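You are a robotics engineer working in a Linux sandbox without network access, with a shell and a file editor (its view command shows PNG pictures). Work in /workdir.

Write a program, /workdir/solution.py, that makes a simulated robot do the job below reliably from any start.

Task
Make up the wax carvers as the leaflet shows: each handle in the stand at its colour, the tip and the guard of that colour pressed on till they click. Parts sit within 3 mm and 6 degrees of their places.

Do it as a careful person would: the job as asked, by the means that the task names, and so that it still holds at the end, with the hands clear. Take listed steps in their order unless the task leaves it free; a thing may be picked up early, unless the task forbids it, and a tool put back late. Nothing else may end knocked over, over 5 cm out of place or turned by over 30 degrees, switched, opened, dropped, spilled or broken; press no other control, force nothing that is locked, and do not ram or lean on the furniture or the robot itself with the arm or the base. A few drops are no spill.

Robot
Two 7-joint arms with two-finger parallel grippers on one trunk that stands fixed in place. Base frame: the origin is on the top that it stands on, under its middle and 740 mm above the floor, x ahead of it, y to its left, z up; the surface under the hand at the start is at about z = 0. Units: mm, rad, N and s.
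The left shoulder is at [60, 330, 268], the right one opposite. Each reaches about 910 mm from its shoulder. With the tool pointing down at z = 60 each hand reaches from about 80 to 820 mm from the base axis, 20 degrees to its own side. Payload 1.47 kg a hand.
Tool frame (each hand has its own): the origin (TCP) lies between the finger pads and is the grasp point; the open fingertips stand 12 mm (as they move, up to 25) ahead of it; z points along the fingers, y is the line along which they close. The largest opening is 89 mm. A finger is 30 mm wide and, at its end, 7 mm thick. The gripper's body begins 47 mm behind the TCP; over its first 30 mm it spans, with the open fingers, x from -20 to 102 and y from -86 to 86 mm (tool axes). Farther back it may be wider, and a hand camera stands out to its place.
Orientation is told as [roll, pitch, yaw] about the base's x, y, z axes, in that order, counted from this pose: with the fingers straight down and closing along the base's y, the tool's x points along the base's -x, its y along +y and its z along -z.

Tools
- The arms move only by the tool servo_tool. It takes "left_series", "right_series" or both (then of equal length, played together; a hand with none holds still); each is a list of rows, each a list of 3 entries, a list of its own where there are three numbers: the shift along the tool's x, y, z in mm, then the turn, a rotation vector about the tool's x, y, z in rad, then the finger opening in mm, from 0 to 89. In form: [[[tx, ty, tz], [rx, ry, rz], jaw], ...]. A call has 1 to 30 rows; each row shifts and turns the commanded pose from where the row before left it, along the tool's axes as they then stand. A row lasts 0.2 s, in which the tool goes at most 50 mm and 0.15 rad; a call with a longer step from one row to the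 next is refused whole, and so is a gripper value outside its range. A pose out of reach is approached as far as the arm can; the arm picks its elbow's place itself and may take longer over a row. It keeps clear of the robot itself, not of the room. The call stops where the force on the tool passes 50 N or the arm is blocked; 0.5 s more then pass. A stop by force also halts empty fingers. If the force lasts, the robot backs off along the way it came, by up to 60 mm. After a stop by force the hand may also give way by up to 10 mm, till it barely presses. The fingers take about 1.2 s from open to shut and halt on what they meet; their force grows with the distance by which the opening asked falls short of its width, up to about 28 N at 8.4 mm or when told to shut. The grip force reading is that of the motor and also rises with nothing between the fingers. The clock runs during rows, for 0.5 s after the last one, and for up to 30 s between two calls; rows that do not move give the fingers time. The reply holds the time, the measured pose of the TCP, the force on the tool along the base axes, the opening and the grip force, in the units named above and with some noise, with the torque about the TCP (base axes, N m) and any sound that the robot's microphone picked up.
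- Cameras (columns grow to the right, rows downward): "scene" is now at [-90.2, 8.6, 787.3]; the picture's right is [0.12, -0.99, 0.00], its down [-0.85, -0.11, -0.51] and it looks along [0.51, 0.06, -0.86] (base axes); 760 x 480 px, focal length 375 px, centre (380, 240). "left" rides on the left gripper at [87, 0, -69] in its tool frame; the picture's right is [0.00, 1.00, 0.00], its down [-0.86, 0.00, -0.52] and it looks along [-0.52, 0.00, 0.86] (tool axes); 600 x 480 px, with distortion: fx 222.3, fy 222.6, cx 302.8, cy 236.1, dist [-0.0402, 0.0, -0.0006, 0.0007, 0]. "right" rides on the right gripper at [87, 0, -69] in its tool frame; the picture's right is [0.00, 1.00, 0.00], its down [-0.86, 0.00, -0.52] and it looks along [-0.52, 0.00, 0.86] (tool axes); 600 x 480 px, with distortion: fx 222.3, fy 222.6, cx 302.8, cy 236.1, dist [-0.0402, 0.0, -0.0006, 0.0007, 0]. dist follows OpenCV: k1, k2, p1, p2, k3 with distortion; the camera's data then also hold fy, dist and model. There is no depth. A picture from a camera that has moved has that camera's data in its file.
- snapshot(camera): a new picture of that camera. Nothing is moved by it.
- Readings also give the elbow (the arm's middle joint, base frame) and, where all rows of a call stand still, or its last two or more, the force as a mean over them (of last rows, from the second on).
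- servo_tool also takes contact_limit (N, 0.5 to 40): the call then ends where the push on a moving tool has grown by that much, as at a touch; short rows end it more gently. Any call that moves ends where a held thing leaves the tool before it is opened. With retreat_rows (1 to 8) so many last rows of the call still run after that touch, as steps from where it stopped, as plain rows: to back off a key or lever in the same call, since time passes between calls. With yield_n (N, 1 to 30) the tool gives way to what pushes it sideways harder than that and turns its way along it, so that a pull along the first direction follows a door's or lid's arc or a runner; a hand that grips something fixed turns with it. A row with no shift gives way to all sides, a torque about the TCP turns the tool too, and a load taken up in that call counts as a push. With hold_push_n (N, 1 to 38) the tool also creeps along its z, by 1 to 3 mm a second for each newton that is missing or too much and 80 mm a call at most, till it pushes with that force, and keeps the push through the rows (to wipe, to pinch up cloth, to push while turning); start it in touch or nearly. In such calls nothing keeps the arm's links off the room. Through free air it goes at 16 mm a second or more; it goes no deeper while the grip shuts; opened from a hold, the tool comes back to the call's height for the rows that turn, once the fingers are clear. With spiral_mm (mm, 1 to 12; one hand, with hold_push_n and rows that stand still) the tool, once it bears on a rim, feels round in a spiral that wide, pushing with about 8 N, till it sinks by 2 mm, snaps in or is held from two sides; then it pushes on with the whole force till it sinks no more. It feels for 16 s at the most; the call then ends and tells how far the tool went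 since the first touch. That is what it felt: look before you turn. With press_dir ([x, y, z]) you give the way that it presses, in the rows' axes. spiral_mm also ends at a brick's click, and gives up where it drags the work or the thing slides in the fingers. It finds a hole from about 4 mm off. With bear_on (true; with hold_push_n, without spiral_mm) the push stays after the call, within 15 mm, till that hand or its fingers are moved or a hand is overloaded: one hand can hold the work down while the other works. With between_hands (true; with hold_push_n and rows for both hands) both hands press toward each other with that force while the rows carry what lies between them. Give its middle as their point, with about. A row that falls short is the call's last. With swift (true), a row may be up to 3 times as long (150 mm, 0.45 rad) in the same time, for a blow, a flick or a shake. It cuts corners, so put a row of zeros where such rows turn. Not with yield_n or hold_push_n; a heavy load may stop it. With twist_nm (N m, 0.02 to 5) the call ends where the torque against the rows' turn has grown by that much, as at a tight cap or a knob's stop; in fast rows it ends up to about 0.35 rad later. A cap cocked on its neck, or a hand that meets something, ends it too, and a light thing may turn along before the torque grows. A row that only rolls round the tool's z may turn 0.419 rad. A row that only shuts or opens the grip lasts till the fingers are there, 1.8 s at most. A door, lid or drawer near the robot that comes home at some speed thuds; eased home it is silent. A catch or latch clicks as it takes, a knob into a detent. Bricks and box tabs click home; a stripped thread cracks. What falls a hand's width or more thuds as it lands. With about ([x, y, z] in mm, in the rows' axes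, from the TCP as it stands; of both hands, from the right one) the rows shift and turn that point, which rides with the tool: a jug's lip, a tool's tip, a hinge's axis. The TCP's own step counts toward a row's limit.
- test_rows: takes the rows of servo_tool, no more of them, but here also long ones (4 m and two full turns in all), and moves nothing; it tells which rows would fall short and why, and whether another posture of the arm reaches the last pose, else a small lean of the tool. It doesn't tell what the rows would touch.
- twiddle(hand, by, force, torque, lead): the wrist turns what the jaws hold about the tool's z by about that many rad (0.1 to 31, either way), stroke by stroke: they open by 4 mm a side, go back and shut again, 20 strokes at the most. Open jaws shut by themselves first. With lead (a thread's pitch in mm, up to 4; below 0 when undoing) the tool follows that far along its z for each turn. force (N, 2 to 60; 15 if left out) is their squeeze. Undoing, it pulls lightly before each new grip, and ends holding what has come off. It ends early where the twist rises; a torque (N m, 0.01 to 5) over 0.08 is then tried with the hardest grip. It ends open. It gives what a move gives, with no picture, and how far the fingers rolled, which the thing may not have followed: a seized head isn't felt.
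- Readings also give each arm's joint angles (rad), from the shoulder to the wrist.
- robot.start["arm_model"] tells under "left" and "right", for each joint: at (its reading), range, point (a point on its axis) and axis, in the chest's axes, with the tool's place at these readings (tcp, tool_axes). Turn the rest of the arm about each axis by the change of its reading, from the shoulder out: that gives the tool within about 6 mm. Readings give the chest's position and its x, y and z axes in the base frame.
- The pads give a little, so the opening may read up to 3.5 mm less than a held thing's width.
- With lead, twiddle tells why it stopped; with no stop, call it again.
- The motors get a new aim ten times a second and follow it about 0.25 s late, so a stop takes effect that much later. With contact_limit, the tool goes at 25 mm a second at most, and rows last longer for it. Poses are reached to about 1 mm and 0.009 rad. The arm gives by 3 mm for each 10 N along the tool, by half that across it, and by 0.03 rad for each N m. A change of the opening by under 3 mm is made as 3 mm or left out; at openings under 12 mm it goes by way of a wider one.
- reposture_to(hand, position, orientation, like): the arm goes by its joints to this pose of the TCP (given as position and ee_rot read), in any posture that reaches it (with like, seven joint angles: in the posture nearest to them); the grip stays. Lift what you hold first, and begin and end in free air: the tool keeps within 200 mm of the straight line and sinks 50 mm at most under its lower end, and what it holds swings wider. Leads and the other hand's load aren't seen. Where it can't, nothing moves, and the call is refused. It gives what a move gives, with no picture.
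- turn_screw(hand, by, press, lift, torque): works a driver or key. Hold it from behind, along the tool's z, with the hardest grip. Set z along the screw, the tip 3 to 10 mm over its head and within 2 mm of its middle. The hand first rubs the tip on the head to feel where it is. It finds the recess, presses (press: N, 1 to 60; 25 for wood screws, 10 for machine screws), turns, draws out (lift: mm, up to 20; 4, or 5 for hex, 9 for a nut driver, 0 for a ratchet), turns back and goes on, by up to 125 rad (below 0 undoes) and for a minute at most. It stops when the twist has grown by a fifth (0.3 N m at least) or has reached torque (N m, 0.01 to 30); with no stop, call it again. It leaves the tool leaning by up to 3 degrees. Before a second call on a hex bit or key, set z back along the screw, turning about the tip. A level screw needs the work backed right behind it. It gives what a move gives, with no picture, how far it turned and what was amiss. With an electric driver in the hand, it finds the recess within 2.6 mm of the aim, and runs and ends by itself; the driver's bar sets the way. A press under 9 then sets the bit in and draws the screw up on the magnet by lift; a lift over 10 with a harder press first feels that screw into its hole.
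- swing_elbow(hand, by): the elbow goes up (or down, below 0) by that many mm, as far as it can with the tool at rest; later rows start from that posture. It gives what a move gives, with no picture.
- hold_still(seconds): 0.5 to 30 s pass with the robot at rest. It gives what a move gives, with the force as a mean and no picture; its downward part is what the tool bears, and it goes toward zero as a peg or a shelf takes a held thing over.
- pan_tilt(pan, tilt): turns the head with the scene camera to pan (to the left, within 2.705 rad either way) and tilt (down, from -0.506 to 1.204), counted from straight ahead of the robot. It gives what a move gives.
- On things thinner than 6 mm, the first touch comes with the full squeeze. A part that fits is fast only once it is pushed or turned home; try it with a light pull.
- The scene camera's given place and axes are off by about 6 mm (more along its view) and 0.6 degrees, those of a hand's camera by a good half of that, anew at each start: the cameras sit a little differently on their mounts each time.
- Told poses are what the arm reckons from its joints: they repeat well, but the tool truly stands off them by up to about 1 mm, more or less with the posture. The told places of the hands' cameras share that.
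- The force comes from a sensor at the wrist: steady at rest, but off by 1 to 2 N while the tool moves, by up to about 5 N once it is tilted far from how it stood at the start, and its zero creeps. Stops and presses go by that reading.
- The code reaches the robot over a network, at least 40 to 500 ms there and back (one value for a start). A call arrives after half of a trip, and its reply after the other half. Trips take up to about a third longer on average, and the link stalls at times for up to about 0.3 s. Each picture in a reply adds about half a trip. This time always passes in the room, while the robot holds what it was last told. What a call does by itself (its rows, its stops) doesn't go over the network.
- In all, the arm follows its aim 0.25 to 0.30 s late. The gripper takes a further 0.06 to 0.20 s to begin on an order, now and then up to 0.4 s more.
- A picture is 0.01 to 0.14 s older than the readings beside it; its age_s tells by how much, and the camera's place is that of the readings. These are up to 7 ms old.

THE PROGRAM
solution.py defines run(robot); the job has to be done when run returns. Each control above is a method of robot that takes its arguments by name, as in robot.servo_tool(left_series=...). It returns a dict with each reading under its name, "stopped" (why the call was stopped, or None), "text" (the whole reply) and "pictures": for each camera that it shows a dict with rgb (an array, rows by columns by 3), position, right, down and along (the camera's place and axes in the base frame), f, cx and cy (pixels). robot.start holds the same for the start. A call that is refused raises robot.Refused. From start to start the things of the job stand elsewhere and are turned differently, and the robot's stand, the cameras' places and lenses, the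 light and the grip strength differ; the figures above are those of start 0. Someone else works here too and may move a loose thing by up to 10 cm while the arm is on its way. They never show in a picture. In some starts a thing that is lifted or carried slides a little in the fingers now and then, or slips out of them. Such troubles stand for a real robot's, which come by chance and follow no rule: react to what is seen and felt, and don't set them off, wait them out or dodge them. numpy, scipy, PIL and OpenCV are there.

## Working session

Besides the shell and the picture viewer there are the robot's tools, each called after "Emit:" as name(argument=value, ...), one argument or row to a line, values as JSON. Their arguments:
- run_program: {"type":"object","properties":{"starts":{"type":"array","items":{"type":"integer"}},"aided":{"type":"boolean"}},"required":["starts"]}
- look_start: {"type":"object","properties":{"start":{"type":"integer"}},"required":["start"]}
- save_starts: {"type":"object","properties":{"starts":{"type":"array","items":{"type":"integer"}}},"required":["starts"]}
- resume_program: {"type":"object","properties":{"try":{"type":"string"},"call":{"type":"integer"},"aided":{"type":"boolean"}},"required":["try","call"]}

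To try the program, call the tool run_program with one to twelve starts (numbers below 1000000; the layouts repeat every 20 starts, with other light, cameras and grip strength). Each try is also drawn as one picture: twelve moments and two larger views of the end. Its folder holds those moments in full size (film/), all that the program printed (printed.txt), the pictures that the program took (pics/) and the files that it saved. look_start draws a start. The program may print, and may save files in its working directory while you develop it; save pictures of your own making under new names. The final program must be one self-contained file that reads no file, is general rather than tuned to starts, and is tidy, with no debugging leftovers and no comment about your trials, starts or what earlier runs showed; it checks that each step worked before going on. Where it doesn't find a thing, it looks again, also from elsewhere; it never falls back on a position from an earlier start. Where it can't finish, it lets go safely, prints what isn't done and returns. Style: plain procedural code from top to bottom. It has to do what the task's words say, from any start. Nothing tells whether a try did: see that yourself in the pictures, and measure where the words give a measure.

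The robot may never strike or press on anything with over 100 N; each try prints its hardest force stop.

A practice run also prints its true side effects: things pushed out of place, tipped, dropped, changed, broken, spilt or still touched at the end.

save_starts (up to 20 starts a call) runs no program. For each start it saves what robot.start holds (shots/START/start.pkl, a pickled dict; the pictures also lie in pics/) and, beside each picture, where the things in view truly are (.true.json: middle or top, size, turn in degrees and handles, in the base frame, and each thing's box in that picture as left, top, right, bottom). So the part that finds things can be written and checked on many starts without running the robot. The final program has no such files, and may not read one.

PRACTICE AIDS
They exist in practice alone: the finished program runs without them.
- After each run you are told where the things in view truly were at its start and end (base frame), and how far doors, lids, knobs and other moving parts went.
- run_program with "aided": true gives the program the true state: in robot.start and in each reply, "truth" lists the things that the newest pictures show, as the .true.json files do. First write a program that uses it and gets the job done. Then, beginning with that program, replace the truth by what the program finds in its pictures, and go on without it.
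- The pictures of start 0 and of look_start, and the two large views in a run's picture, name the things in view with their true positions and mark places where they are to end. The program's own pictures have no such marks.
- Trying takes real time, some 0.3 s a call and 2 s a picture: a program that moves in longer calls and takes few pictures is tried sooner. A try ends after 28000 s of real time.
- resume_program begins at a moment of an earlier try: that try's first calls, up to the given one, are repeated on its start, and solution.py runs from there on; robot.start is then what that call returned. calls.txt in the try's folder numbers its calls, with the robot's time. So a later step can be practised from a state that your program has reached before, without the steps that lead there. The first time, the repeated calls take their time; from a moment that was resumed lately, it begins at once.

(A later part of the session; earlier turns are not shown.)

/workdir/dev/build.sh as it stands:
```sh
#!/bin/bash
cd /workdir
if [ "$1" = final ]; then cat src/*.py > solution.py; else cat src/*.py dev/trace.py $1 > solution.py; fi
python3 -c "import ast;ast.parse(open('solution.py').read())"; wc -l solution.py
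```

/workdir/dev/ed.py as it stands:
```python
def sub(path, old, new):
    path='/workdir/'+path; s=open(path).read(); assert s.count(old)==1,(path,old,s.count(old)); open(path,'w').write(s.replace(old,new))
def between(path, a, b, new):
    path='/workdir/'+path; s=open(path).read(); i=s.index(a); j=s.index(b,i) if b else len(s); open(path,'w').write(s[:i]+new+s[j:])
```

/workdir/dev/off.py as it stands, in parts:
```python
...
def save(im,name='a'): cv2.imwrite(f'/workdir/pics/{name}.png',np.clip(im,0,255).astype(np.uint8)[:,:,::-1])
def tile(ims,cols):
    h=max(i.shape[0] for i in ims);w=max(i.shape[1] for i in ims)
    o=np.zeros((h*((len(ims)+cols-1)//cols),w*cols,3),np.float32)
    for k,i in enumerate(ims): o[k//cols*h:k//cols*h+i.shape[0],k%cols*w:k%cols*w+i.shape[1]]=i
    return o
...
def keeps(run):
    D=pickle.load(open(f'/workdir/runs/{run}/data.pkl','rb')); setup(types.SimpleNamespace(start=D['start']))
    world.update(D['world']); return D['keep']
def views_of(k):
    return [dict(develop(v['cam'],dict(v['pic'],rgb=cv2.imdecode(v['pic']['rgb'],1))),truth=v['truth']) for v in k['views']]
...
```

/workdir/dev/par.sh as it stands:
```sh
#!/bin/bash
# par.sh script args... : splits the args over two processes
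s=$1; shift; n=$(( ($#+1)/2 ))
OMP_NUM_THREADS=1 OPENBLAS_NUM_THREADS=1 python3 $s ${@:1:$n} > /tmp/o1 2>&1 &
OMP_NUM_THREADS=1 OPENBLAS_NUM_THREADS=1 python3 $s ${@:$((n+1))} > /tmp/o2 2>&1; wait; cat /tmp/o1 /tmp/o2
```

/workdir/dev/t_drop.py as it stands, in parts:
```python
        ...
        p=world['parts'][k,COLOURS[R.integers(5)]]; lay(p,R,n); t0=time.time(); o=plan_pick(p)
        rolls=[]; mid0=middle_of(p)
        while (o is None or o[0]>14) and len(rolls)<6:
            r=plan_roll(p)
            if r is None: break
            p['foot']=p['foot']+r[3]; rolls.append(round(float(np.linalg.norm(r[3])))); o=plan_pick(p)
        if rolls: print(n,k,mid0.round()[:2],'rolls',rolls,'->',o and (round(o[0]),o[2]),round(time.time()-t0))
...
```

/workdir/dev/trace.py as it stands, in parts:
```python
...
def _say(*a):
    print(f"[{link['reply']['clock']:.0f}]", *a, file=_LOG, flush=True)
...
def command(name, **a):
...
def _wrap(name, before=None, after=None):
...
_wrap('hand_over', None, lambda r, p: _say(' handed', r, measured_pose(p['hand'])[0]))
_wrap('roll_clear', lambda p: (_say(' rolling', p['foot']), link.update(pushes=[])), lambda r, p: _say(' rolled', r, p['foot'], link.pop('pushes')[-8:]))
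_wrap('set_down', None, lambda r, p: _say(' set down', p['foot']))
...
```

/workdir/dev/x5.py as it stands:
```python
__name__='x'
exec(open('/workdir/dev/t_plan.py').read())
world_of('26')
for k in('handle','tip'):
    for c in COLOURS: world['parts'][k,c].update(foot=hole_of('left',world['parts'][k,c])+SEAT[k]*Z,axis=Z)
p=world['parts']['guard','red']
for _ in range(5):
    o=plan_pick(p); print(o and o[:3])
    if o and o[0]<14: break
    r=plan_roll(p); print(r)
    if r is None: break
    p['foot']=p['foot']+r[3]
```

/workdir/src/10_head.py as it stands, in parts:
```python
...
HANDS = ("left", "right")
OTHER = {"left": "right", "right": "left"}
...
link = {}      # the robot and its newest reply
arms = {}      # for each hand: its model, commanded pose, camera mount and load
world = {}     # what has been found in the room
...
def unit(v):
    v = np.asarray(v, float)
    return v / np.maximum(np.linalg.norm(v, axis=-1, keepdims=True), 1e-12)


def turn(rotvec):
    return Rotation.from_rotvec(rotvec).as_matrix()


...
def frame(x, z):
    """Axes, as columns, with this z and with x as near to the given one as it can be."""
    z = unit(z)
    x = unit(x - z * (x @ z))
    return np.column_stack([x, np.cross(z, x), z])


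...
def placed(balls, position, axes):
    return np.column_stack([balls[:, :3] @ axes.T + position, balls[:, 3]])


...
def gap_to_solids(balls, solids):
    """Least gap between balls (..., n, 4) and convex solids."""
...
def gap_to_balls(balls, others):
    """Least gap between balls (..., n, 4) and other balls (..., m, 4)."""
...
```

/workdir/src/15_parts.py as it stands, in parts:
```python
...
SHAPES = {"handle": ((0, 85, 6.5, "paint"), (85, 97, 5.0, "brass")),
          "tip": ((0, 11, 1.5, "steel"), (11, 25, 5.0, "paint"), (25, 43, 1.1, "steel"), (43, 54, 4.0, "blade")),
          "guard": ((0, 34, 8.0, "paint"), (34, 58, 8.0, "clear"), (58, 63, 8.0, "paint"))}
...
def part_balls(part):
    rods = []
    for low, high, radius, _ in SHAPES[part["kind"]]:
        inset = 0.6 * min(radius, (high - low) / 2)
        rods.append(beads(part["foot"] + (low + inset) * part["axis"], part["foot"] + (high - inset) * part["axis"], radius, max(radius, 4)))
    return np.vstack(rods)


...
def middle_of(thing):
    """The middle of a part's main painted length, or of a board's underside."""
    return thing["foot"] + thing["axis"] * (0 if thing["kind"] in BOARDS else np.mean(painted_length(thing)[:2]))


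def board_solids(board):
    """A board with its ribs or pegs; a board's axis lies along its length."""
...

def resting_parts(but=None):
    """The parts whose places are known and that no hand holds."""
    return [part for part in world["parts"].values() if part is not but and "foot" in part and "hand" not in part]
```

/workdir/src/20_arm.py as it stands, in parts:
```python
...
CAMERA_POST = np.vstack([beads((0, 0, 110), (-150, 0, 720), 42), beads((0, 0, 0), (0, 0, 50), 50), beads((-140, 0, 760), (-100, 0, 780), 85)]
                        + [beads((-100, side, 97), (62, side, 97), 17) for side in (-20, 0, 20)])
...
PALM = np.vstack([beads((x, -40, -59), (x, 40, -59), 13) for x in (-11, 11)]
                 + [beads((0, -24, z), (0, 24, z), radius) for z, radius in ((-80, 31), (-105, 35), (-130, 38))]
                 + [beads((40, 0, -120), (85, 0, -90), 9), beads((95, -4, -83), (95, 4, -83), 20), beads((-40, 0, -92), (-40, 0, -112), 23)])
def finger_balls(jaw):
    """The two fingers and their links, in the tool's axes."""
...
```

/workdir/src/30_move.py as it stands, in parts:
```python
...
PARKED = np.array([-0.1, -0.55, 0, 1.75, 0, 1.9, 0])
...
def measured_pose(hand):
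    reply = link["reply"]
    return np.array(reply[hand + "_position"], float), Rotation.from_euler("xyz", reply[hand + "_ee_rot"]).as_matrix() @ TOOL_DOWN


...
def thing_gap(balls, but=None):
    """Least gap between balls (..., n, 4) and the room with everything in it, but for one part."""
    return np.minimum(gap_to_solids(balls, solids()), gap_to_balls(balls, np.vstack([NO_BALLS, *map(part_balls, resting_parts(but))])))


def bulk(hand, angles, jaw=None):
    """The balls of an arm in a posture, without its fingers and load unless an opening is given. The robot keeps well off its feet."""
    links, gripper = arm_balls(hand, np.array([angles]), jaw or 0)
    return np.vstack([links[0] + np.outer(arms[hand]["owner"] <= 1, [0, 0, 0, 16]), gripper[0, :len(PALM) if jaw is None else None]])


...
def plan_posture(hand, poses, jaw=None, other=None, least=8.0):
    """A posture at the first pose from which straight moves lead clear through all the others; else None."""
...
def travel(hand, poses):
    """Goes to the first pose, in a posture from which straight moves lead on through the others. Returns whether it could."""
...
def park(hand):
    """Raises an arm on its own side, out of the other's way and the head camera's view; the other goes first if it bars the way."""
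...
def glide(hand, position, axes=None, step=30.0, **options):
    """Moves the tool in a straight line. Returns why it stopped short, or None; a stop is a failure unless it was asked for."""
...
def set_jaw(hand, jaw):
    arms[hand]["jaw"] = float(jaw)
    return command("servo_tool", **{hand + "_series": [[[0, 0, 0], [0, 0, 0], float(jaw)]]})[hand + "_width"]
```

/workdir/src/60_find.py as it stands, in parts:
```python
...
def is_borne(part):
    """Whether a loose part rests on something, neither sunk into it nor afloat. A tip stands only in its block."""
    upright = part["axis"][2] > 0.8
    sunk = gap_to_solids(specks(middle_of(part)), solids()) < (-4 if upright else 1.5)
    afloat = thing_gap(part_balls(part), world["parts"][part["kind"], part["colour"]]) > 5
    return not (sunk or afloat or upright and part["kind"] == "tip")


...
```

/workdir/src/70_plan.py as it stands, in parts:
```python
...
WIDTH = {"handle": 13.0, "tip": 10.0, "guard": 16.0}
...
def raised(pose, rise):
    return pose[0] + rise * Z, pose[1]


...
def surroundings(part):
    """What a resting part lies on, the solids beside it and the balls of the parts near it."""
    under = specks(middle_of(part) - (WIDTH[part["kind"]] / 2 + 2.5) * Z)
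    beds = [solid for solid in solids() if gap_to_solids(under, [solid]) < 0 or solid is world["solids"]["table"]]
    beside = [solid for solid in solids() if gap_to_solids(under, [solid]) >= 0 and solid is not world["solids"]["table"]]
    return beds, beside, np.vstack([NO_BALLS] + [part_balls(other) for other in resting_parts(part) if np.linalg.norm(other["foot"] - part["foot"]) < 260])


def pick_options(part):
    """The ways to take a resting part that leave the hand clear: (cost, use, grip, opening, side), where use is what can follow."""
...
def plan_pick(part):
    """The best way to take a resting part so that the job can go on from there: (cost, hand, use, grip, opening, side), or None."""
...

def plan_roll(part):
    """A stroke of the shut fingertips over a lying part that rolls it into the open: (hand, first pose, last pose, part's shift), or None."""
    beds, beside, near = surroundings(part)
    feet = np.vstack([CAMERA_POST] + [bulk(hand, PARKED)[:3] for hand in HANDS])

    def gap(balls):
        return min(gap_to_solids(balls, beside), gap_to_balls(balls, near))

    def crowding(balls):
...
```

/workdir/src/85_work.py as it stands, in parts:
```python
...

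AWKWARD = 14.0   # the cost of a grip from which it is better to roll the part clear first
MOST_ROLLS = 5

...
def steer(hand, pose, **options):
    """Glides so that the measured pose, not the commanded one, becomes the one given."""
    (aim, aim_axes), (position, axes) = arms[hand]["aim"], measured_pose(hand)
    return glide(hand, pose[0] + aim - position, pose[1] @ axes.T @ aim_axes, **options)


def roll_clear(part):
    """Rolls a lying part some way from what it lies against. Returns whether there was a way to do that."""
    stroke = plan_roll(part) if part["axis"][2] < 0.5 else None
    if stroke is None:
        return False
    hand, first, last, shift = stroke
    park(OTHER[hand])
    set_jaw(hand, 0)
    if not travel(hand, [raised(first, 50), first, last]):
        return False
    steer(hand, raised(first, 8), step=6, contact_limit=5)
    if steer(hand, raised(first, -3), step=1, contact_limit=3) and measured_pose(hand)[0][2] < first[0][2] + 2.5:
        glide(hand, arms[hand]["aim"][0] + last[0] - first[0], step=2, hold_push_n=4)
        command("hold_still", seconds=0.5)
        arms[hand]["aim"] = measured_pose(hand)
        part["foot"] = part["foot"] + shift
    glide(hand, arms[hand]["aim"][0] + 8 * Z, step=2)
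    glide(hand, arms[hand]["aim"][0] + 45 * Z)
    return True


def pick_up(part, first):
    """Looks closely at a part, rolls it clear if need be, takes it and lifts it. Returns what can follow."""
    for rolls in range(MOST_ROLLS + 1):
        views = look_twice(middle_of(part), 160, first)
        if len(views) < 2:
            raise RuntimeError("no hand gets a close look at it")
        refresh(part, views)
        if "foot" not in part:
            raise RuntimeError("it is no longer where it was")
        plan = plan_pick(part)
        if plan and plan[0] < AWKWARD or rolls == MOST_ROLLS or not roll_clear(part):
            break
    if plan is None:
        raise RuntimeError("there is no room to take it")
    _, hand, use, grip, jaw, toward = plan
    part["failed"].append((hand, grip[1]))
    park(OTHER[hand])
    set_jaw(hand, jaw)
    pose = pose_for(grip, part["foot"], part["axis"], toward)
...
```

```bash
cd /workdir && grep -A40 "== the red guard try 1" runs/027_start76/log.txt | cut -c1-220; echo; grep -A12 "== the brown tip try 1" runs/027_start66/log.txt | cut -c1-220; echo; grep -A12 "== the brown guard try 1" runs/027_start69/log.txt | cut -c1-220;  grep -A12 "== the yellow tip try 1" runs/027_start75/log.txt | cut -c1-220
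```

```text
[1002] == the red guard try 1 right
[1010]  refresh [ 233.4 -141.7    8. ] [0.2, -0.98, 0.0] 0.54 
[1010]  rolling [ 233.4 -141.7    8. ]
[1023]     servo right {'contact_limit': 3} [ 247.7 -161.3   38.7] F [-0.5 -0.9  1. ] w 0.0 stopped in row 12 (right hand): contact
[1025]     servo right {'hold_push_n': 4} [ 257.  -158.6   38.9] F [ 1.4 -1.4  2.7] w 0.0 
[1030]  rolled True [ 237.8 -140.8    8. ] [(214.4, 0), (91.5, 0), (49.6, 0), (38.7, 1), (38.9, 3), (38.9, 3), (46.1, 0), (91.3, 0)]
[1036]  refresh [ 239.3 -140.4    8. ] [0.21, -0.98, 0.0] 0.57 
[1036]  rolling [ 239.3 -140.4    8. ]
[1036]  rolled False [ 239.3 -140.4    8. ] []
[1036]   !! pick_up there is no room to take it
[1036]   !! take_on there is no room to take it
[1041] == the red guard try 2 None
[1047]  refresh [ 239.2 -139.8    8. ] [0.21, -0.98, 0.0] 0.59 
[1047]  rolling [ 239.2 -139.8    8. ]
[1047]  rolled False [ 239.2 -139.8    8. ] []
[1047]   !! pick_up there is no room to take it
[1047]   !! take_on there is no room to take it
[1052] == the red guard try 3 None
[1061]  refresh [ 239.3 -140.     8. ] [0.21, -0.98, 0.0] 0.59 
[1061]  rolling [ 239.3 -140.     8. ]
[1061]  rolled False [ 239.3 -140.     8. ] []
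[1061]   !! pick_up there is no room to take it
[1061]   !! take_on there is no room to take it
[1066] == the red guard try 4 None
[1071]  refresh [ 239.4 -139.7    8. ] [0.2, -0.98, 0.0] 0.58 
[1071]  rolling [ 239.4 -139.7    8. ]
[1071]  rolled False [ 239.4 -139.7    8. ] []
[1071]   !! pick_up there is no room to take it
[1071]   !! take_on there is no room to take it
[1074] == the red guard try 5 None
[1080]  refresh [ 239.4 -139.9    8. ] [0.21, -0.98, 0.0] 0.6 
[1080]  rolling [ 239.4 -139.9    8. ]
[1080]  rolled False [ 239.4 -139.9    8. ] []
[1080]   !! pick_up there is no room to take it
[1080]   !! take_on there is no room to take it
[1088]  seen the red tip True [0.7]
[1088]  seen the brown guard True [0.56]
[1088]  seen the yellow guard True [0.46]
[1088]  seen the blue guard True [0.55]
[1088]  seen the purple guard True [0.56]
[1095]  seen the red tip True [0.71]

[479] == the brown tip try 1 right
[489]  refresh [ 158.9 -284.7    9. ] [0.0, 0.0, 1.0] 0.58 
[502]   !! pick_up the fingers met something on the way to it
[502]   !! take_on the fingers met something on the way to it
[508] == the yellow tip try 1 left
[525]  refresh [ 160.9 -244.1    9. ] [0.0, 0.0, 1.0] 0.47 
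[544]  picked left set foot [-17.2   0.   38.4] pitch 25.0 w 9.9
[552]  slide left True [0.0, 0.0, 0.56] foot [-17.2   0.   38.4] pitch 25.0 
[554]  socket [0.6 0.4 0. ]
[562]     servo left {'contact_limit': 7} [144.8 -97.3 138.1] F [0.8 0.3 0.7] w 9.9 heard: snap | stopped in row 20 (left hand): contact
[562]  lowered True foot [ 0.1 -0.7 96. ] click True
[562]  pressed True []
[565]  set in True

[687] == the brown guard try 1 right
[698]  refresh [ 398.5 -261.5    8. ] [-0.58, 0.82, 0.0] 0.57 
[709]   !! pick_up the fingers didn't get hold of it
[709]   !! take_on the fingers didn't get hold of it
[714] == the yellow guard try 1 right
[722]  refresh [ 364. -121.    8.] [-0.18, -0.98, 0.0] 0.57 
[735]  picked right pass foot [12.   0.  18.9] pitch -90.0 w 16.0
[745]  held right foot [12.   0.  18.9] pitch -90.0 -> foot [13.  -0.3 16.6] pitch -91.7 0.51 
[754]  handed True [340.4   6.4 158.2]
[761]  slide left True [2.0, 0.0, 0.57] foot [-1.1  0.  54.6] pitch 0.1 
[770]  lowered True foot [ 0.3  0.1 95.4] click False
[775]  pressed True [(149.5, 3), (149.5, 5), (149.2, 11), (148.2, 14), (149.1, 0)]
[778]  set in True
[572] == the yellow tip try 1 left
[579]  refresh [ 212.3 -224.6    9. ] [0.0, 0.0, 1.0] 0.46 
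[596]  picked left set foot [ 0.   0.  37.3] pitch 0.0 w 9.9
[598]  slide left True [0.0, 0.0, 0.64] foot [ 0.   0.  37.3] pitch 0.0 
[602]  socket [0.1 0.1 0. ]
[608]     servo left {'contact_limit': 7} [296.  -47.1 137.8] F [0.  0.7 0. ] w 9.9 stopped in row 16 (left hand): contact
[608]  lowered True foot [  0.9  -0.2 100.5] click False
[615]  pressed True [(137.8, 3), (137.7, 7), (136.0, 8), (133.7, 8), (133.8, -1)]
[618]  set in True
[618] == the blue tip try 1 left
[625]  refresh [ 217.8 -304.1    9. ] [0.0, 0.0, 1.0] 0.59 
[642]  picked left set foot [ 0.  0. 38.] pitch 0.0 w 9.9
[646]  slide left True [0.0, -2.5, 0.69] foot [-2.5  0.  38. ] pitch 0.0 
```

```bash
cd /workdir && ls runs/027_start76/film runs/027_start76/pics | tail -30; cat > dev/x7.py <<'E'
exec(open('/workdir/dev/off.py').read())
K=keeps('027_start76')
for h in HANDS:
    arms[h]['holes']=K[-1]['holes'][h]; link['reply'][h+'_joint angles']=PARKED.copy()
p=world['parts']['guard','red']; print(p['foot'],p['axis'],{k:(b['foot'],b['axis'],b['match']) for k,b in world['boards'].items()}, world['stand'])
B=part_balls(p); print({**{a:gap_to_solids(B,[s]) for a,s in world['solids'].items()},**{a:gap_to_solids(B,board_solids(b)) for a,b in world['boards'].items()}})
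O=pick_options(p); print(len(O)); 
for o in sorted(O,key=lambda o:o[0])[:10]: print(o)
k=[k for k in K if k['tag']=='refresh'][-1]; V=views_of(k)
save(tile([v['rgb'] for v in V],2))
E
python3 dev/x7.py
```

```text
596_right.json
596_right.png
609_right.json
609_right.png
611_right.json
611_right.png
615_right.json
615_right.png
617_right.json
617_right.png
622_right.json
622_right.png
625_right.json
625_right.png
630_right.json
630_right.png
632_right.json
632_right.png
635_right.json
635_right.png
637_right.json
637_right.png
640_right.json
640_right.png
642_right.json
642_right.png
644_right.json
644_right.png
646_right.json
646_right.png
[ 239.36 -139.93    8.  ] [ 0.21 -0.98  0.  ] {'guard board': (array([ 283.32, -201.03,    0.  ]), array([0.23, 0.97, 0.  ]), np.float32(0.5496065)), 'tip block': (array([ 195.13, -361.74,    0.  ]), array([-0.06,  1.  ,  0.  ]), np.float32(0.22443171)), 'handle rest': (array([257.52, 217.87,   0.  ]), array([-0.54,  0.84,  0.  ]), np.float32(0.25509828))} {'middle': array([195.  , -49.78,  44.  ]), 'angle': np.float64(1.5768154014464322)}
{'table': np.float64(0.0), 'stand': np.float64(4.803294854656741), 'back wall': np.float64(373.666138079068), 'left wall': np.float64(658.6253118784172), 'leaflet': np.float64(122.87570664593628), 'guard board': np.float64(2.4000781982942385), 'tip block': np.float64(50.25808411865475), 'handle rest': np.float64(191.99484655155243)}
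0
```

View /workdir/pics/a.png

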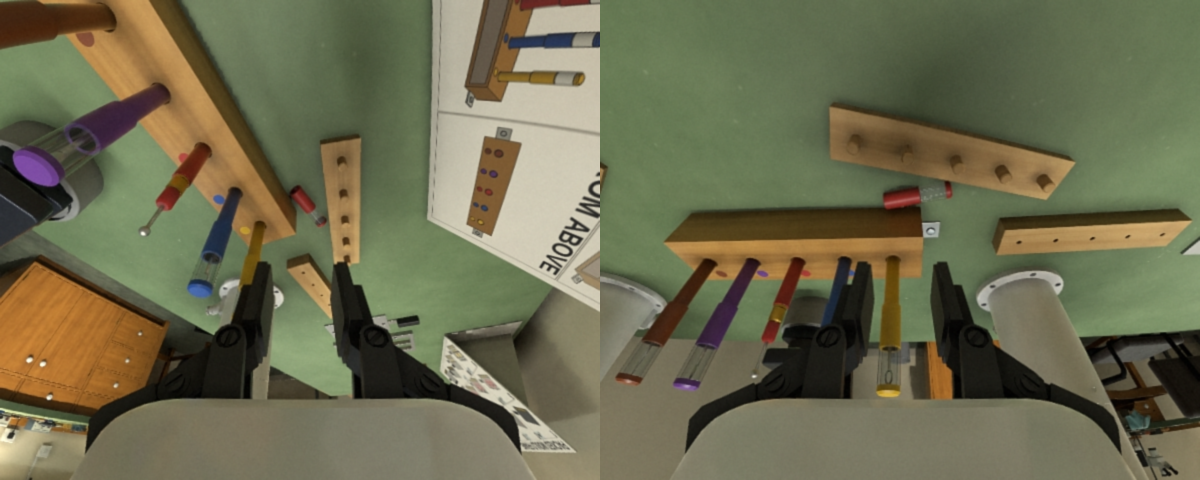

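```bash
cd /workdir && python3 - <<'E'
exec(open('/workdir/dev/ed.py').read())
between('src/70_plan.py','def plan_roll(part):',None,'''def rolling_poses(part, away, far):
    """Ways to set the end of the shut fingers on a lying part and roll it that far: (cost, first pose, last pose)."""
    for lean, tilt, flip in product((0, 0.13, 0.26, 0.4), (0, 0.45, -0.45, 0.8, -0.8), (1, -1)):
        face, normal = (turn(lean * np.cross(Z, away)) @ direction for direction in (away, Z))
        axes = frame(flip * face, -normal) @ turn(tilt * X)
        touching = np.array([flip * (far + 0.5 - 15), 7 * np.sign(tilt), 25])
        first = middle_of(part) + WIDTH[part["kind"]] / 2 * normal - axes @ touching
        yield 4 * lean + 2 * abs(tilt) - 0.3 * flip, (first, axes), (first + far * (away + face), axes)


def pushing_poses(part, away, far):
    """Ways to set the shut fingers behind a lying part's end and push it that far: (cost, first pose, last pose)."""
    radius, length = WIDTH[part["kind"]] / 2, SHAPES[part["kind"]][-1][1]
    end = part["foot"] + length * part["axis"] * (part["axis"] @ away < 0)
    for quarter, ahead, aside in product(range(4), (0, -0.4, 0.4, -0.75), (0, 0.25, -0.25, 0.5, -0.5)):
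        axes = turn(ahead * np.cross(Z, away) + aside * away) @ frame(turn(quarter * np.pi / 2 * Z) @ away, -Z)
        balls = placed(finger_balls(0), -25 * axes[:, 2], axes)
        drop = (balls[:, 3] - balls[:, 2]).max()
        front = (balls[:, :3] @ away + balls[:, 3])[balls[:, 2] - balls[:, 3] + drop < 2 * radius].max()
        first = end - (front + 4) * away + (drop + 2 - radius) * Z - 25 * axes[:, 2]
        if drop < radius - 1.5 or aside == 0:
            yield far / 50 + 2 * abs(ahead) + 3 * abs(aside) + 0.3 * (quarter % 2 == 0), (first, axes), (first + (far + 4) * away, axes)


def plan_nudge(part):
    """A stroke of the shut fingers that brings a lying part into the open: (hand, whether it rolls it, first pose, last pose, shift), or None."""
    beds, beside, near = surroundings(part)
    body, feet = part_balls(part), np.vstack([CAMERA_POST] + [bulk(hand, PARKED)[:3] for hand in HANDS])

    def gap(balls):
        return min(gap_to_solids(balls, beside), gap_to_balls(balls, near))

    def crowding(balls):
        gaps = [gap_to_solids(balls, [solid]) for solid in beside] + [gap_to_balls(balls, near), gap_to_balls(balls, feet) / 2]
        return (1 / (np.array(gaps) - slack + 10).clip(2) ** 2).sum()
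    slack, along, strokes = min(gap(body), 0), unit(part["axis"] * [1, 1, 0]), []
    moves = [(True, side * np.cross(Z, along), far) for side in (1, -1) for far in (25, 18, 13, 9, 6, 4.5, 3)]
    moves += [(False, side * along, far) for side in (1, -1) for far in (100, 70, 45, 25)]
    for rolls, away, far in moves:
        gain = 1 - crowding(body + [*far * away, 0]) / crowding(body)
        if gain < 0.05 or min(gap(body + [*gone * away, 0]) for gone in np.linspace(0, far, 8)) < slack - 2:
            continue
        for cost, first, last in (rolling_poses if rolls else pushing_poses)(part, away, far):
            passed = [first[0] + 20 * Z, *np.linspace(first[0], last[0], 5)]
            fingers, palm = (np.vstack([placed(shape, position, first[1]) for position in passed]) for shape in (finger_balls(0), PALM))
            if gap_to_solids(fingers, beds) > 1 and gap(fingers) > slack + 0.8 and gap(palm) > slack + 5:
                strokes.append((cost - 10 * gain, rolls, first, last, far * away))
    for _, rolls, first, last, shift in sorted(strokes, key=lambda stroke: stroke[0])[:150]:
        for hand in sorted(HANDS, key=lambda hand: abs(np.linalg.norm(first[0] - arms[hand]["points"][0]) - 420)):
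            if plan_posture(hand, [raised(first, 50), first, last], 0, bulk(OTHER[hand], PARKED), 10) is not None:
                return hand, rolls, first, last, shift
    return None
''')
between('src/85_work.py','def roll_clear(part):','def pick_up','''def nudge(part):
    """Rolls or pushes a lying part some way out from what hems it in. Returns whether there was a way to try that."""
    stroke = plan_nudge(part) if part["axis"][2] < 0.5 else None
    if stroke is None:
        return False
    hand, rolls, first, last, shift = stroke
    park(OTHER[hand])
    set_jaw(hand, 0)
    if not travel(hand, [raised(first, 50), first, last]):
        return False
    steer(hand, raised(first, 18), step=8, contact_limit=5)
    touched = steer(hand, raised(first, -3 * rolls), step=1.5, contact_limit=3)
    if measured_pose(hand)[0][2] < first[0][2] + 2.5 and (touched or not rolls):
        glide(hand, arms[hand]["aim"][0] + last[0] - first[0], **(dict(step=2, hold_push_n=4) if rolls else dict(step=5, contact_limit=5)))
        command("hold_still", seconds=0.5)
        arms[hand]["aim"] = measured_pose(hand)
        part["foot"] = part["foot"] + shift + (not rolls) * (arms[hand]["aim"][0] - last[0]) * [1, 1, 0]
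    glide(hand, arms[hand]["aim"][0] + 8 * Z, step=2)
    glide(hand, arms[hand]["aim"][0] + 42 * Z)
    return True


''')
s=open('src/85_work.py').read()
s=s.replace('for rolls in range(MOST_ROLLS + 1)','for nudges in range(MOST_NUDGES + 1)').replace('rolls == MOST_ROLLS or not roll_clear(part)','nudges == MOST_NUDGES or not nudge(part)').replace('MOST_ROLLS','MOST_NUDGES').replace('rolls it clear if need be','nudges it clear if need be').replace('better to roll the part','better to nudge the part')
open('src/85_work.py','w').write(s)
sub('dev/trace.py',"_wrap('roll_clear',","_wrap('nudge',")
s=open('dev/t_drop.py').read().replace('plan_roll','plan_nudge').replace("p['foot']+r[3]; rolls.append(round(float(np.linalg.norm(r[3]))))","p['foot']+r[4]; rolls.append('pr'[r[1]]+str(round(float(np.linalg.norm(r[4])))))"); open('dev/t_drop.py','w').write(s)
s=open('dev/x5.py').read().replace('plan_roll','plan_nudge').replace('r[3]','r[4]'); open('dev/x5.py','w').write(s)
s=open('dev/x7.py').read()
s=s[:s.index('O=pick')]+'''for f in ([239.36,-139.93,8],[233.4,-141.7,8]):
  p['foot']=np.array(f,float)
  for _ in range(5):
    t0=time.time(); o=plan_pick(p); print(o and o[:3],time.time()-t0)
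    if o and o[0]<14: break
    r=plan_nudge(p); print(r and (r[:2],r[2][0],r[2][1][:,2],r[4]),time.time()-t0)
    if r is None: break
    p['foot']=p['foot']+r[4]
'''
open('dev/x7.py','w').write(s)
E
python3 dev/x7.py; python3 dev/x5.py | grep -v "^ "; (time dev/par.sh dev/t_drop.py $(seq 20 38)) 2>&1 | cut -c1-250
```

```text
[ 239.36 -139.93    8.  ] [ 0.21 -0.98  0.  ] {'guard board': (array([ 283.32, -201.03,    0.  ]), array([0.23, 0.97, 0.  ]), np.float32(0.5496065)), 'tip block': (array([ 195.13, -361.74,    0.  ]), array([-0.06,  1.  ,  0.  ]), np.float32(0.22443171)), 'handle rest': (array([257.52, 217.87,   0.  ]), array([-0.54,  0.84,  0.  ]), np.float32(0.25509828))} {'middle': array([195.  , -49.78,  44.  ]), 'angle': np.float64(1.5768154014464322)}
{'table': np.float64(0.0), 'stand': np.float64(4.803294854656741), 'back wall': np.float64(373.666138079068), 'left wall': np.float64(658.6253118784172), 'leaflet': np.float64(122.87570664593628), 'guard board': np.float64(2.4000781982942385), 'tip block': np.float64(50.25808411865475), 'handle rest': np.float64(191.99484655155243)}
None 0.5857605934143066
None 0.5963973999023438
(np.float64(25.81837294765491), 'right', 'move') 0.6013705730438232
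(('right', True), array([ 246.76, -156.21,   41.  ]), array([ 0.,  0., -1.]), array([ 4.4 ,  0.95, -0.  ])) 0.8470008373260498
None 0.48842692375183105
None 0.49915552139282227
None
('right', True, (array([ 198.48, -333.7 ,   37.64]), array([[ 0.96, -0.06, -0.26],
(np.float64(14.95491588778179), 'left', 'move')
('left', True, (array([ 203.67, -334.02,   40.16]), array([[ 1.  , -0.06,  0.  ],
(np.float64(13.741270130214335), 'left', 'move')
20 handle [133. 438.] rolls ['r9', 'p45'] -> None 3
20 handle [135. 483.] [ 0.1 -1. ] left wall 46 options 48 3
20 tip [461.  81.] rolls ['r13'] -> (12, 'move') 1
20 guard [203. -50.] rolls ['r6'] -> (13, 'move') 2
21 tip [476.  58.] rolls ['r9', 'r18'] -> (11, 'move') 1
21 tip [446. 170.] rolls ['p70'] -> (1, 'pass') 1
22 handle [119.  11.] rolls ['r13'] -> (3, 'pass') 2
22 tip [107. 378.] [-0.7  0.7] handle rest 154 options 24 3
22 tip [348. 264.] rolls ['r9'] -> (2, 'pass') 1
22 guard [ 467. -112.] rolls ['r9'] -> (12, 'move') 1
22 guard [129. 293.] [0.8 0.5] handle rest 102 options 488 8
23 tip [ 344. -409.] rolls ['r18'] -> (10, 'move') 1
23 guard [ 96. 428.] [ 0.6 -0.8] handle rest 72 options 369 5
23 guard [ 414. -275.] rolls ['r9'] -> (13, 'move') 2
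24 tip [ 265. -412.] rolls ['r9'] -> (3, 'pass') 1
24 tip [ 358. -294.] rolls ['r25'] -> (2, 'pass') 1
25 tip [ 148. -260.] rolls ['r6', 'r9', 'r18'] -> (12, 'move') 4
26 handle [ 557. -340.] rolls ['r18', 'r25'] -> (3, 'pass') 2
26 handle [565. 397.] rolls ['r9', 'r13', 'r25', 'r18'] -> (2, 'pass') 3
26 tip [207. 361.] rolls ['r13'] -> (11, 'move') 1
26 guard [292. 561.] rolls ['r9', 'r18', 'r25'] -> (12, 'move') 3
27 handle [454. 615.] rolls ['r6', 'r13', 'r25', 'r25'] -> (2, 'pass') 3
27 guard [248. -41.] rolls ['r18'] -> (4, 'pass') 3
28 handle [525.   3.] rolls ['r18', 'r25'] -> (12, 'move') 2
28 handle [233. 406.] rolls ['r13'] -> (4, 'pass') 1
29 handle [253. 235.] rolls ['r18'] -> (3, 'pass') 1
29 handle [498. 334.] rolls ['r25'] -> (3, 'pass') 1
29 tip [518. 308.] [-1. -0.] leaflet 0 options 0 0
[(('guard', 'move'), 12), (('guard', 'pass'), 26), (('guard', None), 2), (('handle', 'move'), 3), (('handle', 'pass'), 36), (('handle', None), 1), (('tip', 'move'), 17), (('tip', 'pass'), 21), (('tip', None), 2)]
30 handle [ 276. -314.] rolls ['r9'] -> (4, 'pass') 2
30 guard [275. -95.] rolls ['r18'] -> (3, 'pass') 2
31 tip [488. 276.] rolls ['r25'] -> (10, 'move') 1
32 tip [156. 345.] [ 0.8 -0.5] handle rest 1 options 8 2
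32 tip [257.  23.] rolls ['r6', 'r13', 'r18'] -> (2, 'pass') 2
33 tip [331.  98.] rolls ['r6', 'r9', 'r18'] -> (11, 'move') 1
33 tip [ 150. -357.] [1.  0.2] tip block 0 options 22 3
34 handle [ 43. 251.] [0.9 0.3] handle rest 132 options 100 6
34 tip [54. 10.] [-0.3  1. ] tip block 121 options 24 4
34 tip [238. 388.] rolls ['r13'] -> (11, 'move') 0
34 tip [243. -78.] rolls ['r9', 'r25'] -> (12, 'move') 1
35 tip [ 29. -61.] [0.5 0.9] tip block 136 options 24 3
35 tip [248. -71.] rolls ['r13', 'r25'] -> (9, 'move') 2
36 handle [127. -64.] rolls ['r9', 'r4'] -> None 9
36 handle [118. -54.] [-0.7 -0.7] stand 11 options 56 10
36 guard [ 384. -227.] rolls ['r13'] -> (12, 'move') 2
36 guard [ 124. -300.] [-0.3  0.9] tip block 36 options 475 8
37 tip [ 126. -245.] [-0.  1.] tip block 37 options 20 1
37 tip [472.  59.] rolls ['r13'] -> (12, 'move') 1
37 tip [ 373. -314.] rolls ['r18'] -> (3, 'pass') 1
37 guard [127. 358.] [-0.2  1. ] handle rest 130 options 500 5
38 tip [109. 272.] [ 1.  -0.2] stand 86 options 24 3
38 tip [ 120. -177.] rolls ['r6', 'r9', 'r18'] -> (10, 'move') 2
38 tip [484. 274.] rolls ['r18', 'r25'] -> (11, 'move') 1
38 guard [389.   8.] rolls ['r18'] -> (3, 'pass') 2
38 guard [ 148. -247.] rolls ['r13'] -> None 4
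38 guard [ 135. -249.] [ 0.1 -1. ] tip block 13 options 240 5
[(('guard', 'move'), 8), (('guard', 'pass'), 25), (('guard', None), 3), (('handle', 'move'), 3), (('handle', 'pass'), 31), (('handle', None), 2), (('tip', 'move'), 12), (('tip', 'pass'), 18), (('tip', None), 6)]

real	2m2.501s
user	3m22.256s
sys	0m7.757s
```

```bash
cd /workdir && python3 - <<'E'
exec(open('/workdir/dev/ed.py').read())
between('src/15_parts.py','def resting_parts(but=None):',None,'''def resting_parts(but=None):
    """The parts whose places are known and that no hand holds."""
    skipped = but and (but["kind"], but["colour"])
    return [part for key, part in world["parts"].items() if key != skipped and "foot" in part and "hand" not in part]
''')
sub('src/60_find.py','thing_gap(part_balls(part), world["parts"][part["kind"], part["colour"]]) > 5','thing_gap(part_balls(part), part) > 5')
between('src/70_plan.py','def rolling_poses(',None,'''def rolls(part):
    """Ways to roll a lying part with the end of the shut fingers set on its top: (the part as rolled, [(cost, first pose, last pose), ...])."""
    for side, far in product((1, -1), (25, 18, 13, 9, 6, 4.5, 3)):
        away, strokes = side * unit(np.cross(Z, part["axis"])), []
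        for lean, tilt, flip in product((0, 0.13, 0.26, 0.4), (0, 0.45, -0.45, 0.8, -0.8), (1, -1)):
            face, normal = (turn(lean * np.cross(Z, away)) @ direction for direction in (away, Z))
            axes = frame(flip * face, -normal) @ turn(tilt * X)
            touching = np.array([flip * (far + 0.5 - 15), 7 * np.sign(tilt), 25])
            first = middle_of(part) + WIDTH[part["kind"]] / 2 * normal - axes @ touching
            strokes.append((4 * lean + 2 * abs(tilt) - 0.3 * flip, (first, axes), (first + far * (away + face), axes)))
        yield dict(part, foot=part["foot"] + far * away), strokes


def pushes(part):
    """Ways to push a lying part by its end with the shut fingers, along its axis or along what it lies against; told like the rolls."""
    radius, length, shut = WIDTH[part["kind"]] / 2, SHAPES[part["kind"]][-1][1], finger_balls(0)
    for side, swerve in product((1, -1), (0, 0.2, -0.2, 0.4, -0.4)):
        end, away = part["foot"] + length * part["axis"] * (side < 0), turn(swerve * Z) @ unit(side * part["axis"] * [1, 1, 0])
        starts = []
        for quarter, ahead, aside in product(range(4), (0, -0.4, 0.4, -0.75), (0, 0.25, -0.25, 0.5, -0.5)):
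            axes = turn(ahead * np.cross(Z, away) + aside * away) @ frame(turn(quarter * np.pi / 2 * Z) @ away, -Z)
            balls = placed(shut, -25 * axes[:, 2], axes)
            drop = (balls[:, 3] - balls[:, 2]).max()
            front = (balls[:, :3] @ away + balls[:, 3])[balls[:, 2] - balls[:, 3] + drop < 2 * radius].max()
            for off in np.array([0, 1, -1]) * (10 if quarter % 2 else 5) if drop < radius - 1.5 or aside == 0 else ():
                first = end - (front + 4) * away + off * np.cross(Z, away) + (drop + 2 - radius) * Z - 25 * axes[:, 2]
                starts.append((2 * abs(ahead) + 3 * abs(aside) + 3 * abs(swerve) + 0.3 * (quarter % 2 == 0) + 0.5 * (off != 0), (first, axes)))
        for far in (100, 65, 35):
            yield (dict(part, foot=end + (far + length * (side < 0)) * away, axis=side * away),
                   [(cost + far / 50, first, (first[0] + (far + 4) * away, first[1])) for cost, first in starts])


def plan_nudge(part, worth):
    """A stroke of the shut fingers after which a lying part is easier to take, with a grip that costs less than worth.

    Returns (hand, whether it is a roll, first pose, last pose, the part as moved), or None.
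    """
    beds, beside, near = surroundings(part)
    body, shut, feet = part_balls(part), finger_balls(0), np.vstack([CAMERA_POST] + [bulk(hand, PARKED)[:3] for hand in HANDS])

    def gap(balls):
        return np.minimum(gap_to_solids(balls, beside), gap_to_balls(balls, near))

    def crowding(balls):
        gaps = [gap_to_solids(balls, [solid]) for solid in beside] + [gap_to_balls(balls, near), gap_to_balls(balls, feet) / 2]
        return (1 / (np.array(gaps) - slack + 10).clip(2) ** 2).sum()

    def is_clear(first, last):
        passed = np.pad([first[0] + 20 * Z, *np.linspace(first[0], last[0], 5)], ((0, 0), (0, 1)))[:, None]
        fingers, palm = (placed(shape, 0, first[1]) + passed for shape in (shut, PALM))
        return gap(fingers).min() > slack + 0.8 and gap(palm).min() > slack + 5 and gap_to_solids(fingers, beds).min() > 1
    slack, options = min(gap(body), 0), []
    for kind in (rolls, pushes):
        for moved, strokes in kind(part):
            gain = 1 - crowding(part_balls(moved)) / crowding(body)
            if gain > 0.05 and gap(np.linspace(body, part_balls(moved), 9)).min() > slack - 2:
                strokes = [stroke for stroke in strokes if is_clear(*stroke[1:])]
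                grip = min([option[0] for option in pick_options(moved)] + [30]) if strokes else worth
                options += [(cost + grip / 2 - 10 * gain, kind is rolls, first, last, moved) for cost, first, last in strokes if grip < worth]
    for option in sorted(options, key=lambda option: option[0])[:150]:
        first, last = option[2:4]
        for hand in sorted(HANDS, key=lambda hand: abs(np.linalg.norm(first[0] - arms[hand]["points"][0]) - 420)):
            if plan_posture(hand, [raised(first, 50), first, last], 0, bulk(OTHER[hand], PARKED), 10) is not None:
                return hand, *option[1:]
    return None
''')
between('src/85_work.py','def nudge(part):','    park(OTHER[hand])\n    set_jaw(hand, 0)','''def nudge(part, worth):
    """Rolls or pushes a lying part some way out from what hems it in. Returns whether there was a way to try that."""
    stroke = plan_nudge(part, worth) if part["axis"][2] < 0.5 else None
    if stroke is None:
        return False
    hand, rolling, first, last, moved = stroke
''')
between('src/85_work.py','    touched = steer(hand, raised(first, -3 * rolls)','    glide(hand, arms[hand]["aim"][0] + 8 * Z, step=2)','''    touched = steer(hand, raised(first, -3 * rolling), step=1.5, contact_limit=3)
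    if measured_pose(hand)[0][2] < first[0][2] + 2.5 and (touched or not rolling):
        stopped = glide(hand, arms[hand]["aim"][0] + last[0] - first[0], **(dict(step=2, hold_push_n=4) if rolling else dict(step=5, contact_limit=5)))
        command("hold_still", seconds=0.5)
        arms[hand]["aim"] = measured_pose(hand)
        part.update(foot=moved["foot"] + bool(stopped) * (arms[hand]["aim"][0] - last[0]) * [1, 1, 0], axis=moved["axis"])
''')
sub('src/85_work.py','or not nudge(part):','or not nudge(part, plan[0] - 2 if plan and not part["failed"] else np.inf):')
s=open('dev/t_drop.py').read().replace('plan_nudge(p)','plan_nudge(p,o[0]-2 if o else 99)').replace("p['foot']=p['foot']+r[4]; rolls.append('pr'[r[1]]+str(round(float(np.linalg.norm(r[4])))))","rolls.append('pr'[r[1]]+str(round(float(np.linalg.norm(r[4]['foot']-p['foot']))))); p.update(r[4])"); open('dev/t_drop.py','w').write(s)
for f in('dev/x5.py','dev/x7.py'):
    s=open(f).read().replace('plan_nudge(p)','plan_nudge(p,o[0]-2 if o else 99)').replace("p['foot']=p['foot']+r[4]","p.update(r[4])").replace("r[4]),time","r[4]['foot']),time").replace("print(r)","print(r and (r[:2],r[4]['foot']))"); open(f,'w').write(s)
sub('dev/trace.py',"lambda p: (_say(' rolling', p['foot']), link.update(pushes=[])), lambda r, p: _say(' rolled', r, p['foot'], link.pop('pushes')[-8:]))","lambda p, w: _say(' nudging', p['foot'], w), lambda r, p, w: _say(' nudged', r, p['foot']))")
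E
python3 dev/x7.py | tail -n +3; python3 dev/x5.py | grep -v "^ "; (time dev/par.sh dev/t_drop.py $(seq 20 38)) 2>&1 | cut -c1-250
```

```text
None 0.6545398235321045
(('left', False), array([ 239.1 , -219.29,   26.67]), array([ 0.07,  0.38, -0.92]), array([276.51, -75.76,   8.  ])) 4.521061182022095
(np.float64(2.1590248620532253), 'right', 'pass') 0.7555992603302002
None 0.5303840637207031
(('right', False), array([ 220.02, -223.99,   27.2 ]), array([-0.23,  0.09, -0.97]), array([283.25, -52.68,   8.  ])) 12.050113201141357
(np.float64(1.147559089236219), 'right', 'pass') 0.7846550941467285
None
(('right', False), array([ 209.97, -448.38,    7.16]))
(np.float64(2.8417777532237327), 'right', 'pass')
Traceback (most recent call last):
  File "/workdir/dev/t_drop.py", line 29, in <module>
    r=plan_nudge(p,o[0]-2 if o else 99)
  File "/workdir/src/70_plan.py", line 227, in plan_nudge
    for moved, strokes in kind(part):
                          ~~~~^^^^^^
TypeError: 'list' object is not callable
Traceback (most recent call last):
  File "/workdir/dev/t_drop.py", line 29, in <module>
    r=plan_nudge(p,o[0]-2 if o else 99)
  File "/workdir/src/70_plan.py", line 227, in plan_nudge
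    for moved, strokes in kind(part):
                          ~~~~^^^^^^
TypeError: 'list' object is not callable

real	0m2.437s
user	0m3.023s
sys	0m0.298s
```

```bash
cd /workdir && sed -i 's/rolls=\[\]/RR=[]/; s/len(rolls)/len(RR)/; s/rolls\.append/RR.append/; s/if rolls: print(n,k,mid0.round()\[:2\],.rolls.,rolls/if RR: print(n,k,mid0.round()[:2],RR/' dev/t_drop.py && (time dev/par.sh dev/t_drop.py $(seq 20 38)) 2>&1 | cut -c1-250; dev/build.sh
```

```text
20 handle [133. 438.] [ 0.1 -1. ] part 53 options 80 6
20 tip [461.  81.] ['r13'] -> (12, 'move') 2
20 guard [203. -50.] ['p74'] -> (2, 'pass') 12
21 tip [476.  58.] ['p45'] -> (2, 'pass') 2
21 tip [446. 170.] ['p100'] -> (1, 'pass') 3
22 handle [119.  11.] ['r13'] -> (3, 'pass') 5
22 tip [107. 378.] [-0.7  0.7] handle rest 154 options 24 3
22 tip [348. 264.] ['p100'] -> (1, 'pass') 2
22 guard [ 467. -112.] ['r9'] -> (12, 'move') 5
22 guard [129. 293.] [0.8 0.5] handle rest 102 options 488 21
23 tip [ 344. -409.] ['r25'] -> (10, 'move') 2
23 guard [ 96. 428.] [ 0.6 -0.8] handle rest 72 options 369 16
23 guard [ 414. -275.] ['p35'] -> (2, 'pass') 8
24 tip [ 265. -412.] ['r9'] -> (3, 'pass') 2
24 tip [ 358. -294.] ['r25'] -> (2, 'pass') 2
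25 tip [ 148. -260.] ['r6'] -> None 6
25 tip [ 150. -265.] [-0.9 -0.4] tip block 7 options 0 6
26 handle [ 557. -340.] ['r25'] -> (13, 'move') 3
26 handle [565. 397.] ['r9', 'p82'] -> (3, 'pass') 6
26 tip [207. 361.] ['p67'] -> (1, 'pass') 4
26 guard [292. 561.] ['p102', 'r25'] -> (1, 'pass') 21
27 handle [454. 615.] ['r6', 'p100'] -> (4, 'pass') 5
27 guard [248. -41.] ['r18'] -> (4, 'pass') 16
28 handle [525.   3.] ['r18', 'r25'] -> (12, 'move') 7
28 handle [233. 406.] ['r13'] -> (4, 'pass') 4
29 handle [253. 235.] ['r18'] -> (3, 'pass') 4
29 handle [498. 334.] ['r25'] -> (3, 'pass') 3
29 tip [518. 308.] [-1. -0.] leaflet 0 options 0 1
[(('guard', 'move'), 9), (('guard', 'pass'), 29), (('guard', None), 2), (('handle', 'move'), 4), (('handle', 'pass'), 35), (('handle', None), 1), (('tip', 'move'), 14), (('tip', 'pass'), 23), (('tip', None), 3)]
30 handle [ 276. -314.] ['p65'] -> (2, 'pass') 6
30 guard [275. -95.] ['r18'] -> (3, 'pass') 9
31 tip [488. 276.] ['r25'] -> (10, 'move') 1
32 tip [156. 345.] [ 0.8 -0.5] handle rest 1 options 8 4
32 tip [257.  23.] ['p106'] -> (2, 'pass') 2
33 tip [331.  98.] ['r6', 'p72'] -> (1, 'pass') 4
33 tip [ 150. -357.] [1.  0.2] tip block 0 options 22 4
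34 handle [ 43. 251.] [0.9 0.3] handle rest 132 options 100 9
34 tip [54. 10.] [-0.3  1. ] tip block 121 options 24 8
34 tip [238. 388.] ['p72'] -> (1, 'pass') 2
34 tip [243. -78.] ['r9', 'r25'] -> (12, 'move') 4
35 tip [ 29. -61.] [0.5 0.9] tip block 136 options 24 7
35 tip [248. -71.] ['r13', 'r25'] -> (9, 'move') 4
36 handle [127. -64.] ['p57'] -> None 13
36 handle [123. -19.] [-0.4 -0.9] stand 19 options 66 13
36 guard [ 384. -227.] ['p47'] -> (2, 'pass') 12
36 guard [ 124. -300.] [-0.3  0.9] tip block 36 options 475 21
37 tip [ 126. -245.] [-0.  1.] tip block 37 options 20 4
37 tip [472.  59.] ['r13'] -> (12, 'move') 2
37 tip [ 373. -314.] ['p100'] -> (1, 'pass') 2
37 guard [127. 358.] [-0.2  1. ] handle rest 130 options 500 19
38 tip [109. 272.] [ 1.  -0.2] stand 86 options 24 5
38 tip [ 120. -177.] ['r6', 'r13'] -> (12, 'move') 4
38 tip [484. 274.] ['r25'] -> (13, 'move') 1
38 guard [389.   8.] ['r25'] -> (2, 'pass') 15
38 guard [ 148. -247.] ['p47'] -> (3, 'pass') 15
[(('guard', 'move'), 7), (('guard', 'pass'), 27), (('guard', None), 2), (('handle', 'move'), 3), (('handle', 'pass'), 31), (('handle', None), 2), (('tip', 'move'), 10), (('tip', 'pass'), 20), (('tip', None), 6)]

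real	3m46.309s
user	6m50.999s
sys	0m7.918s
1994 solution.py
```

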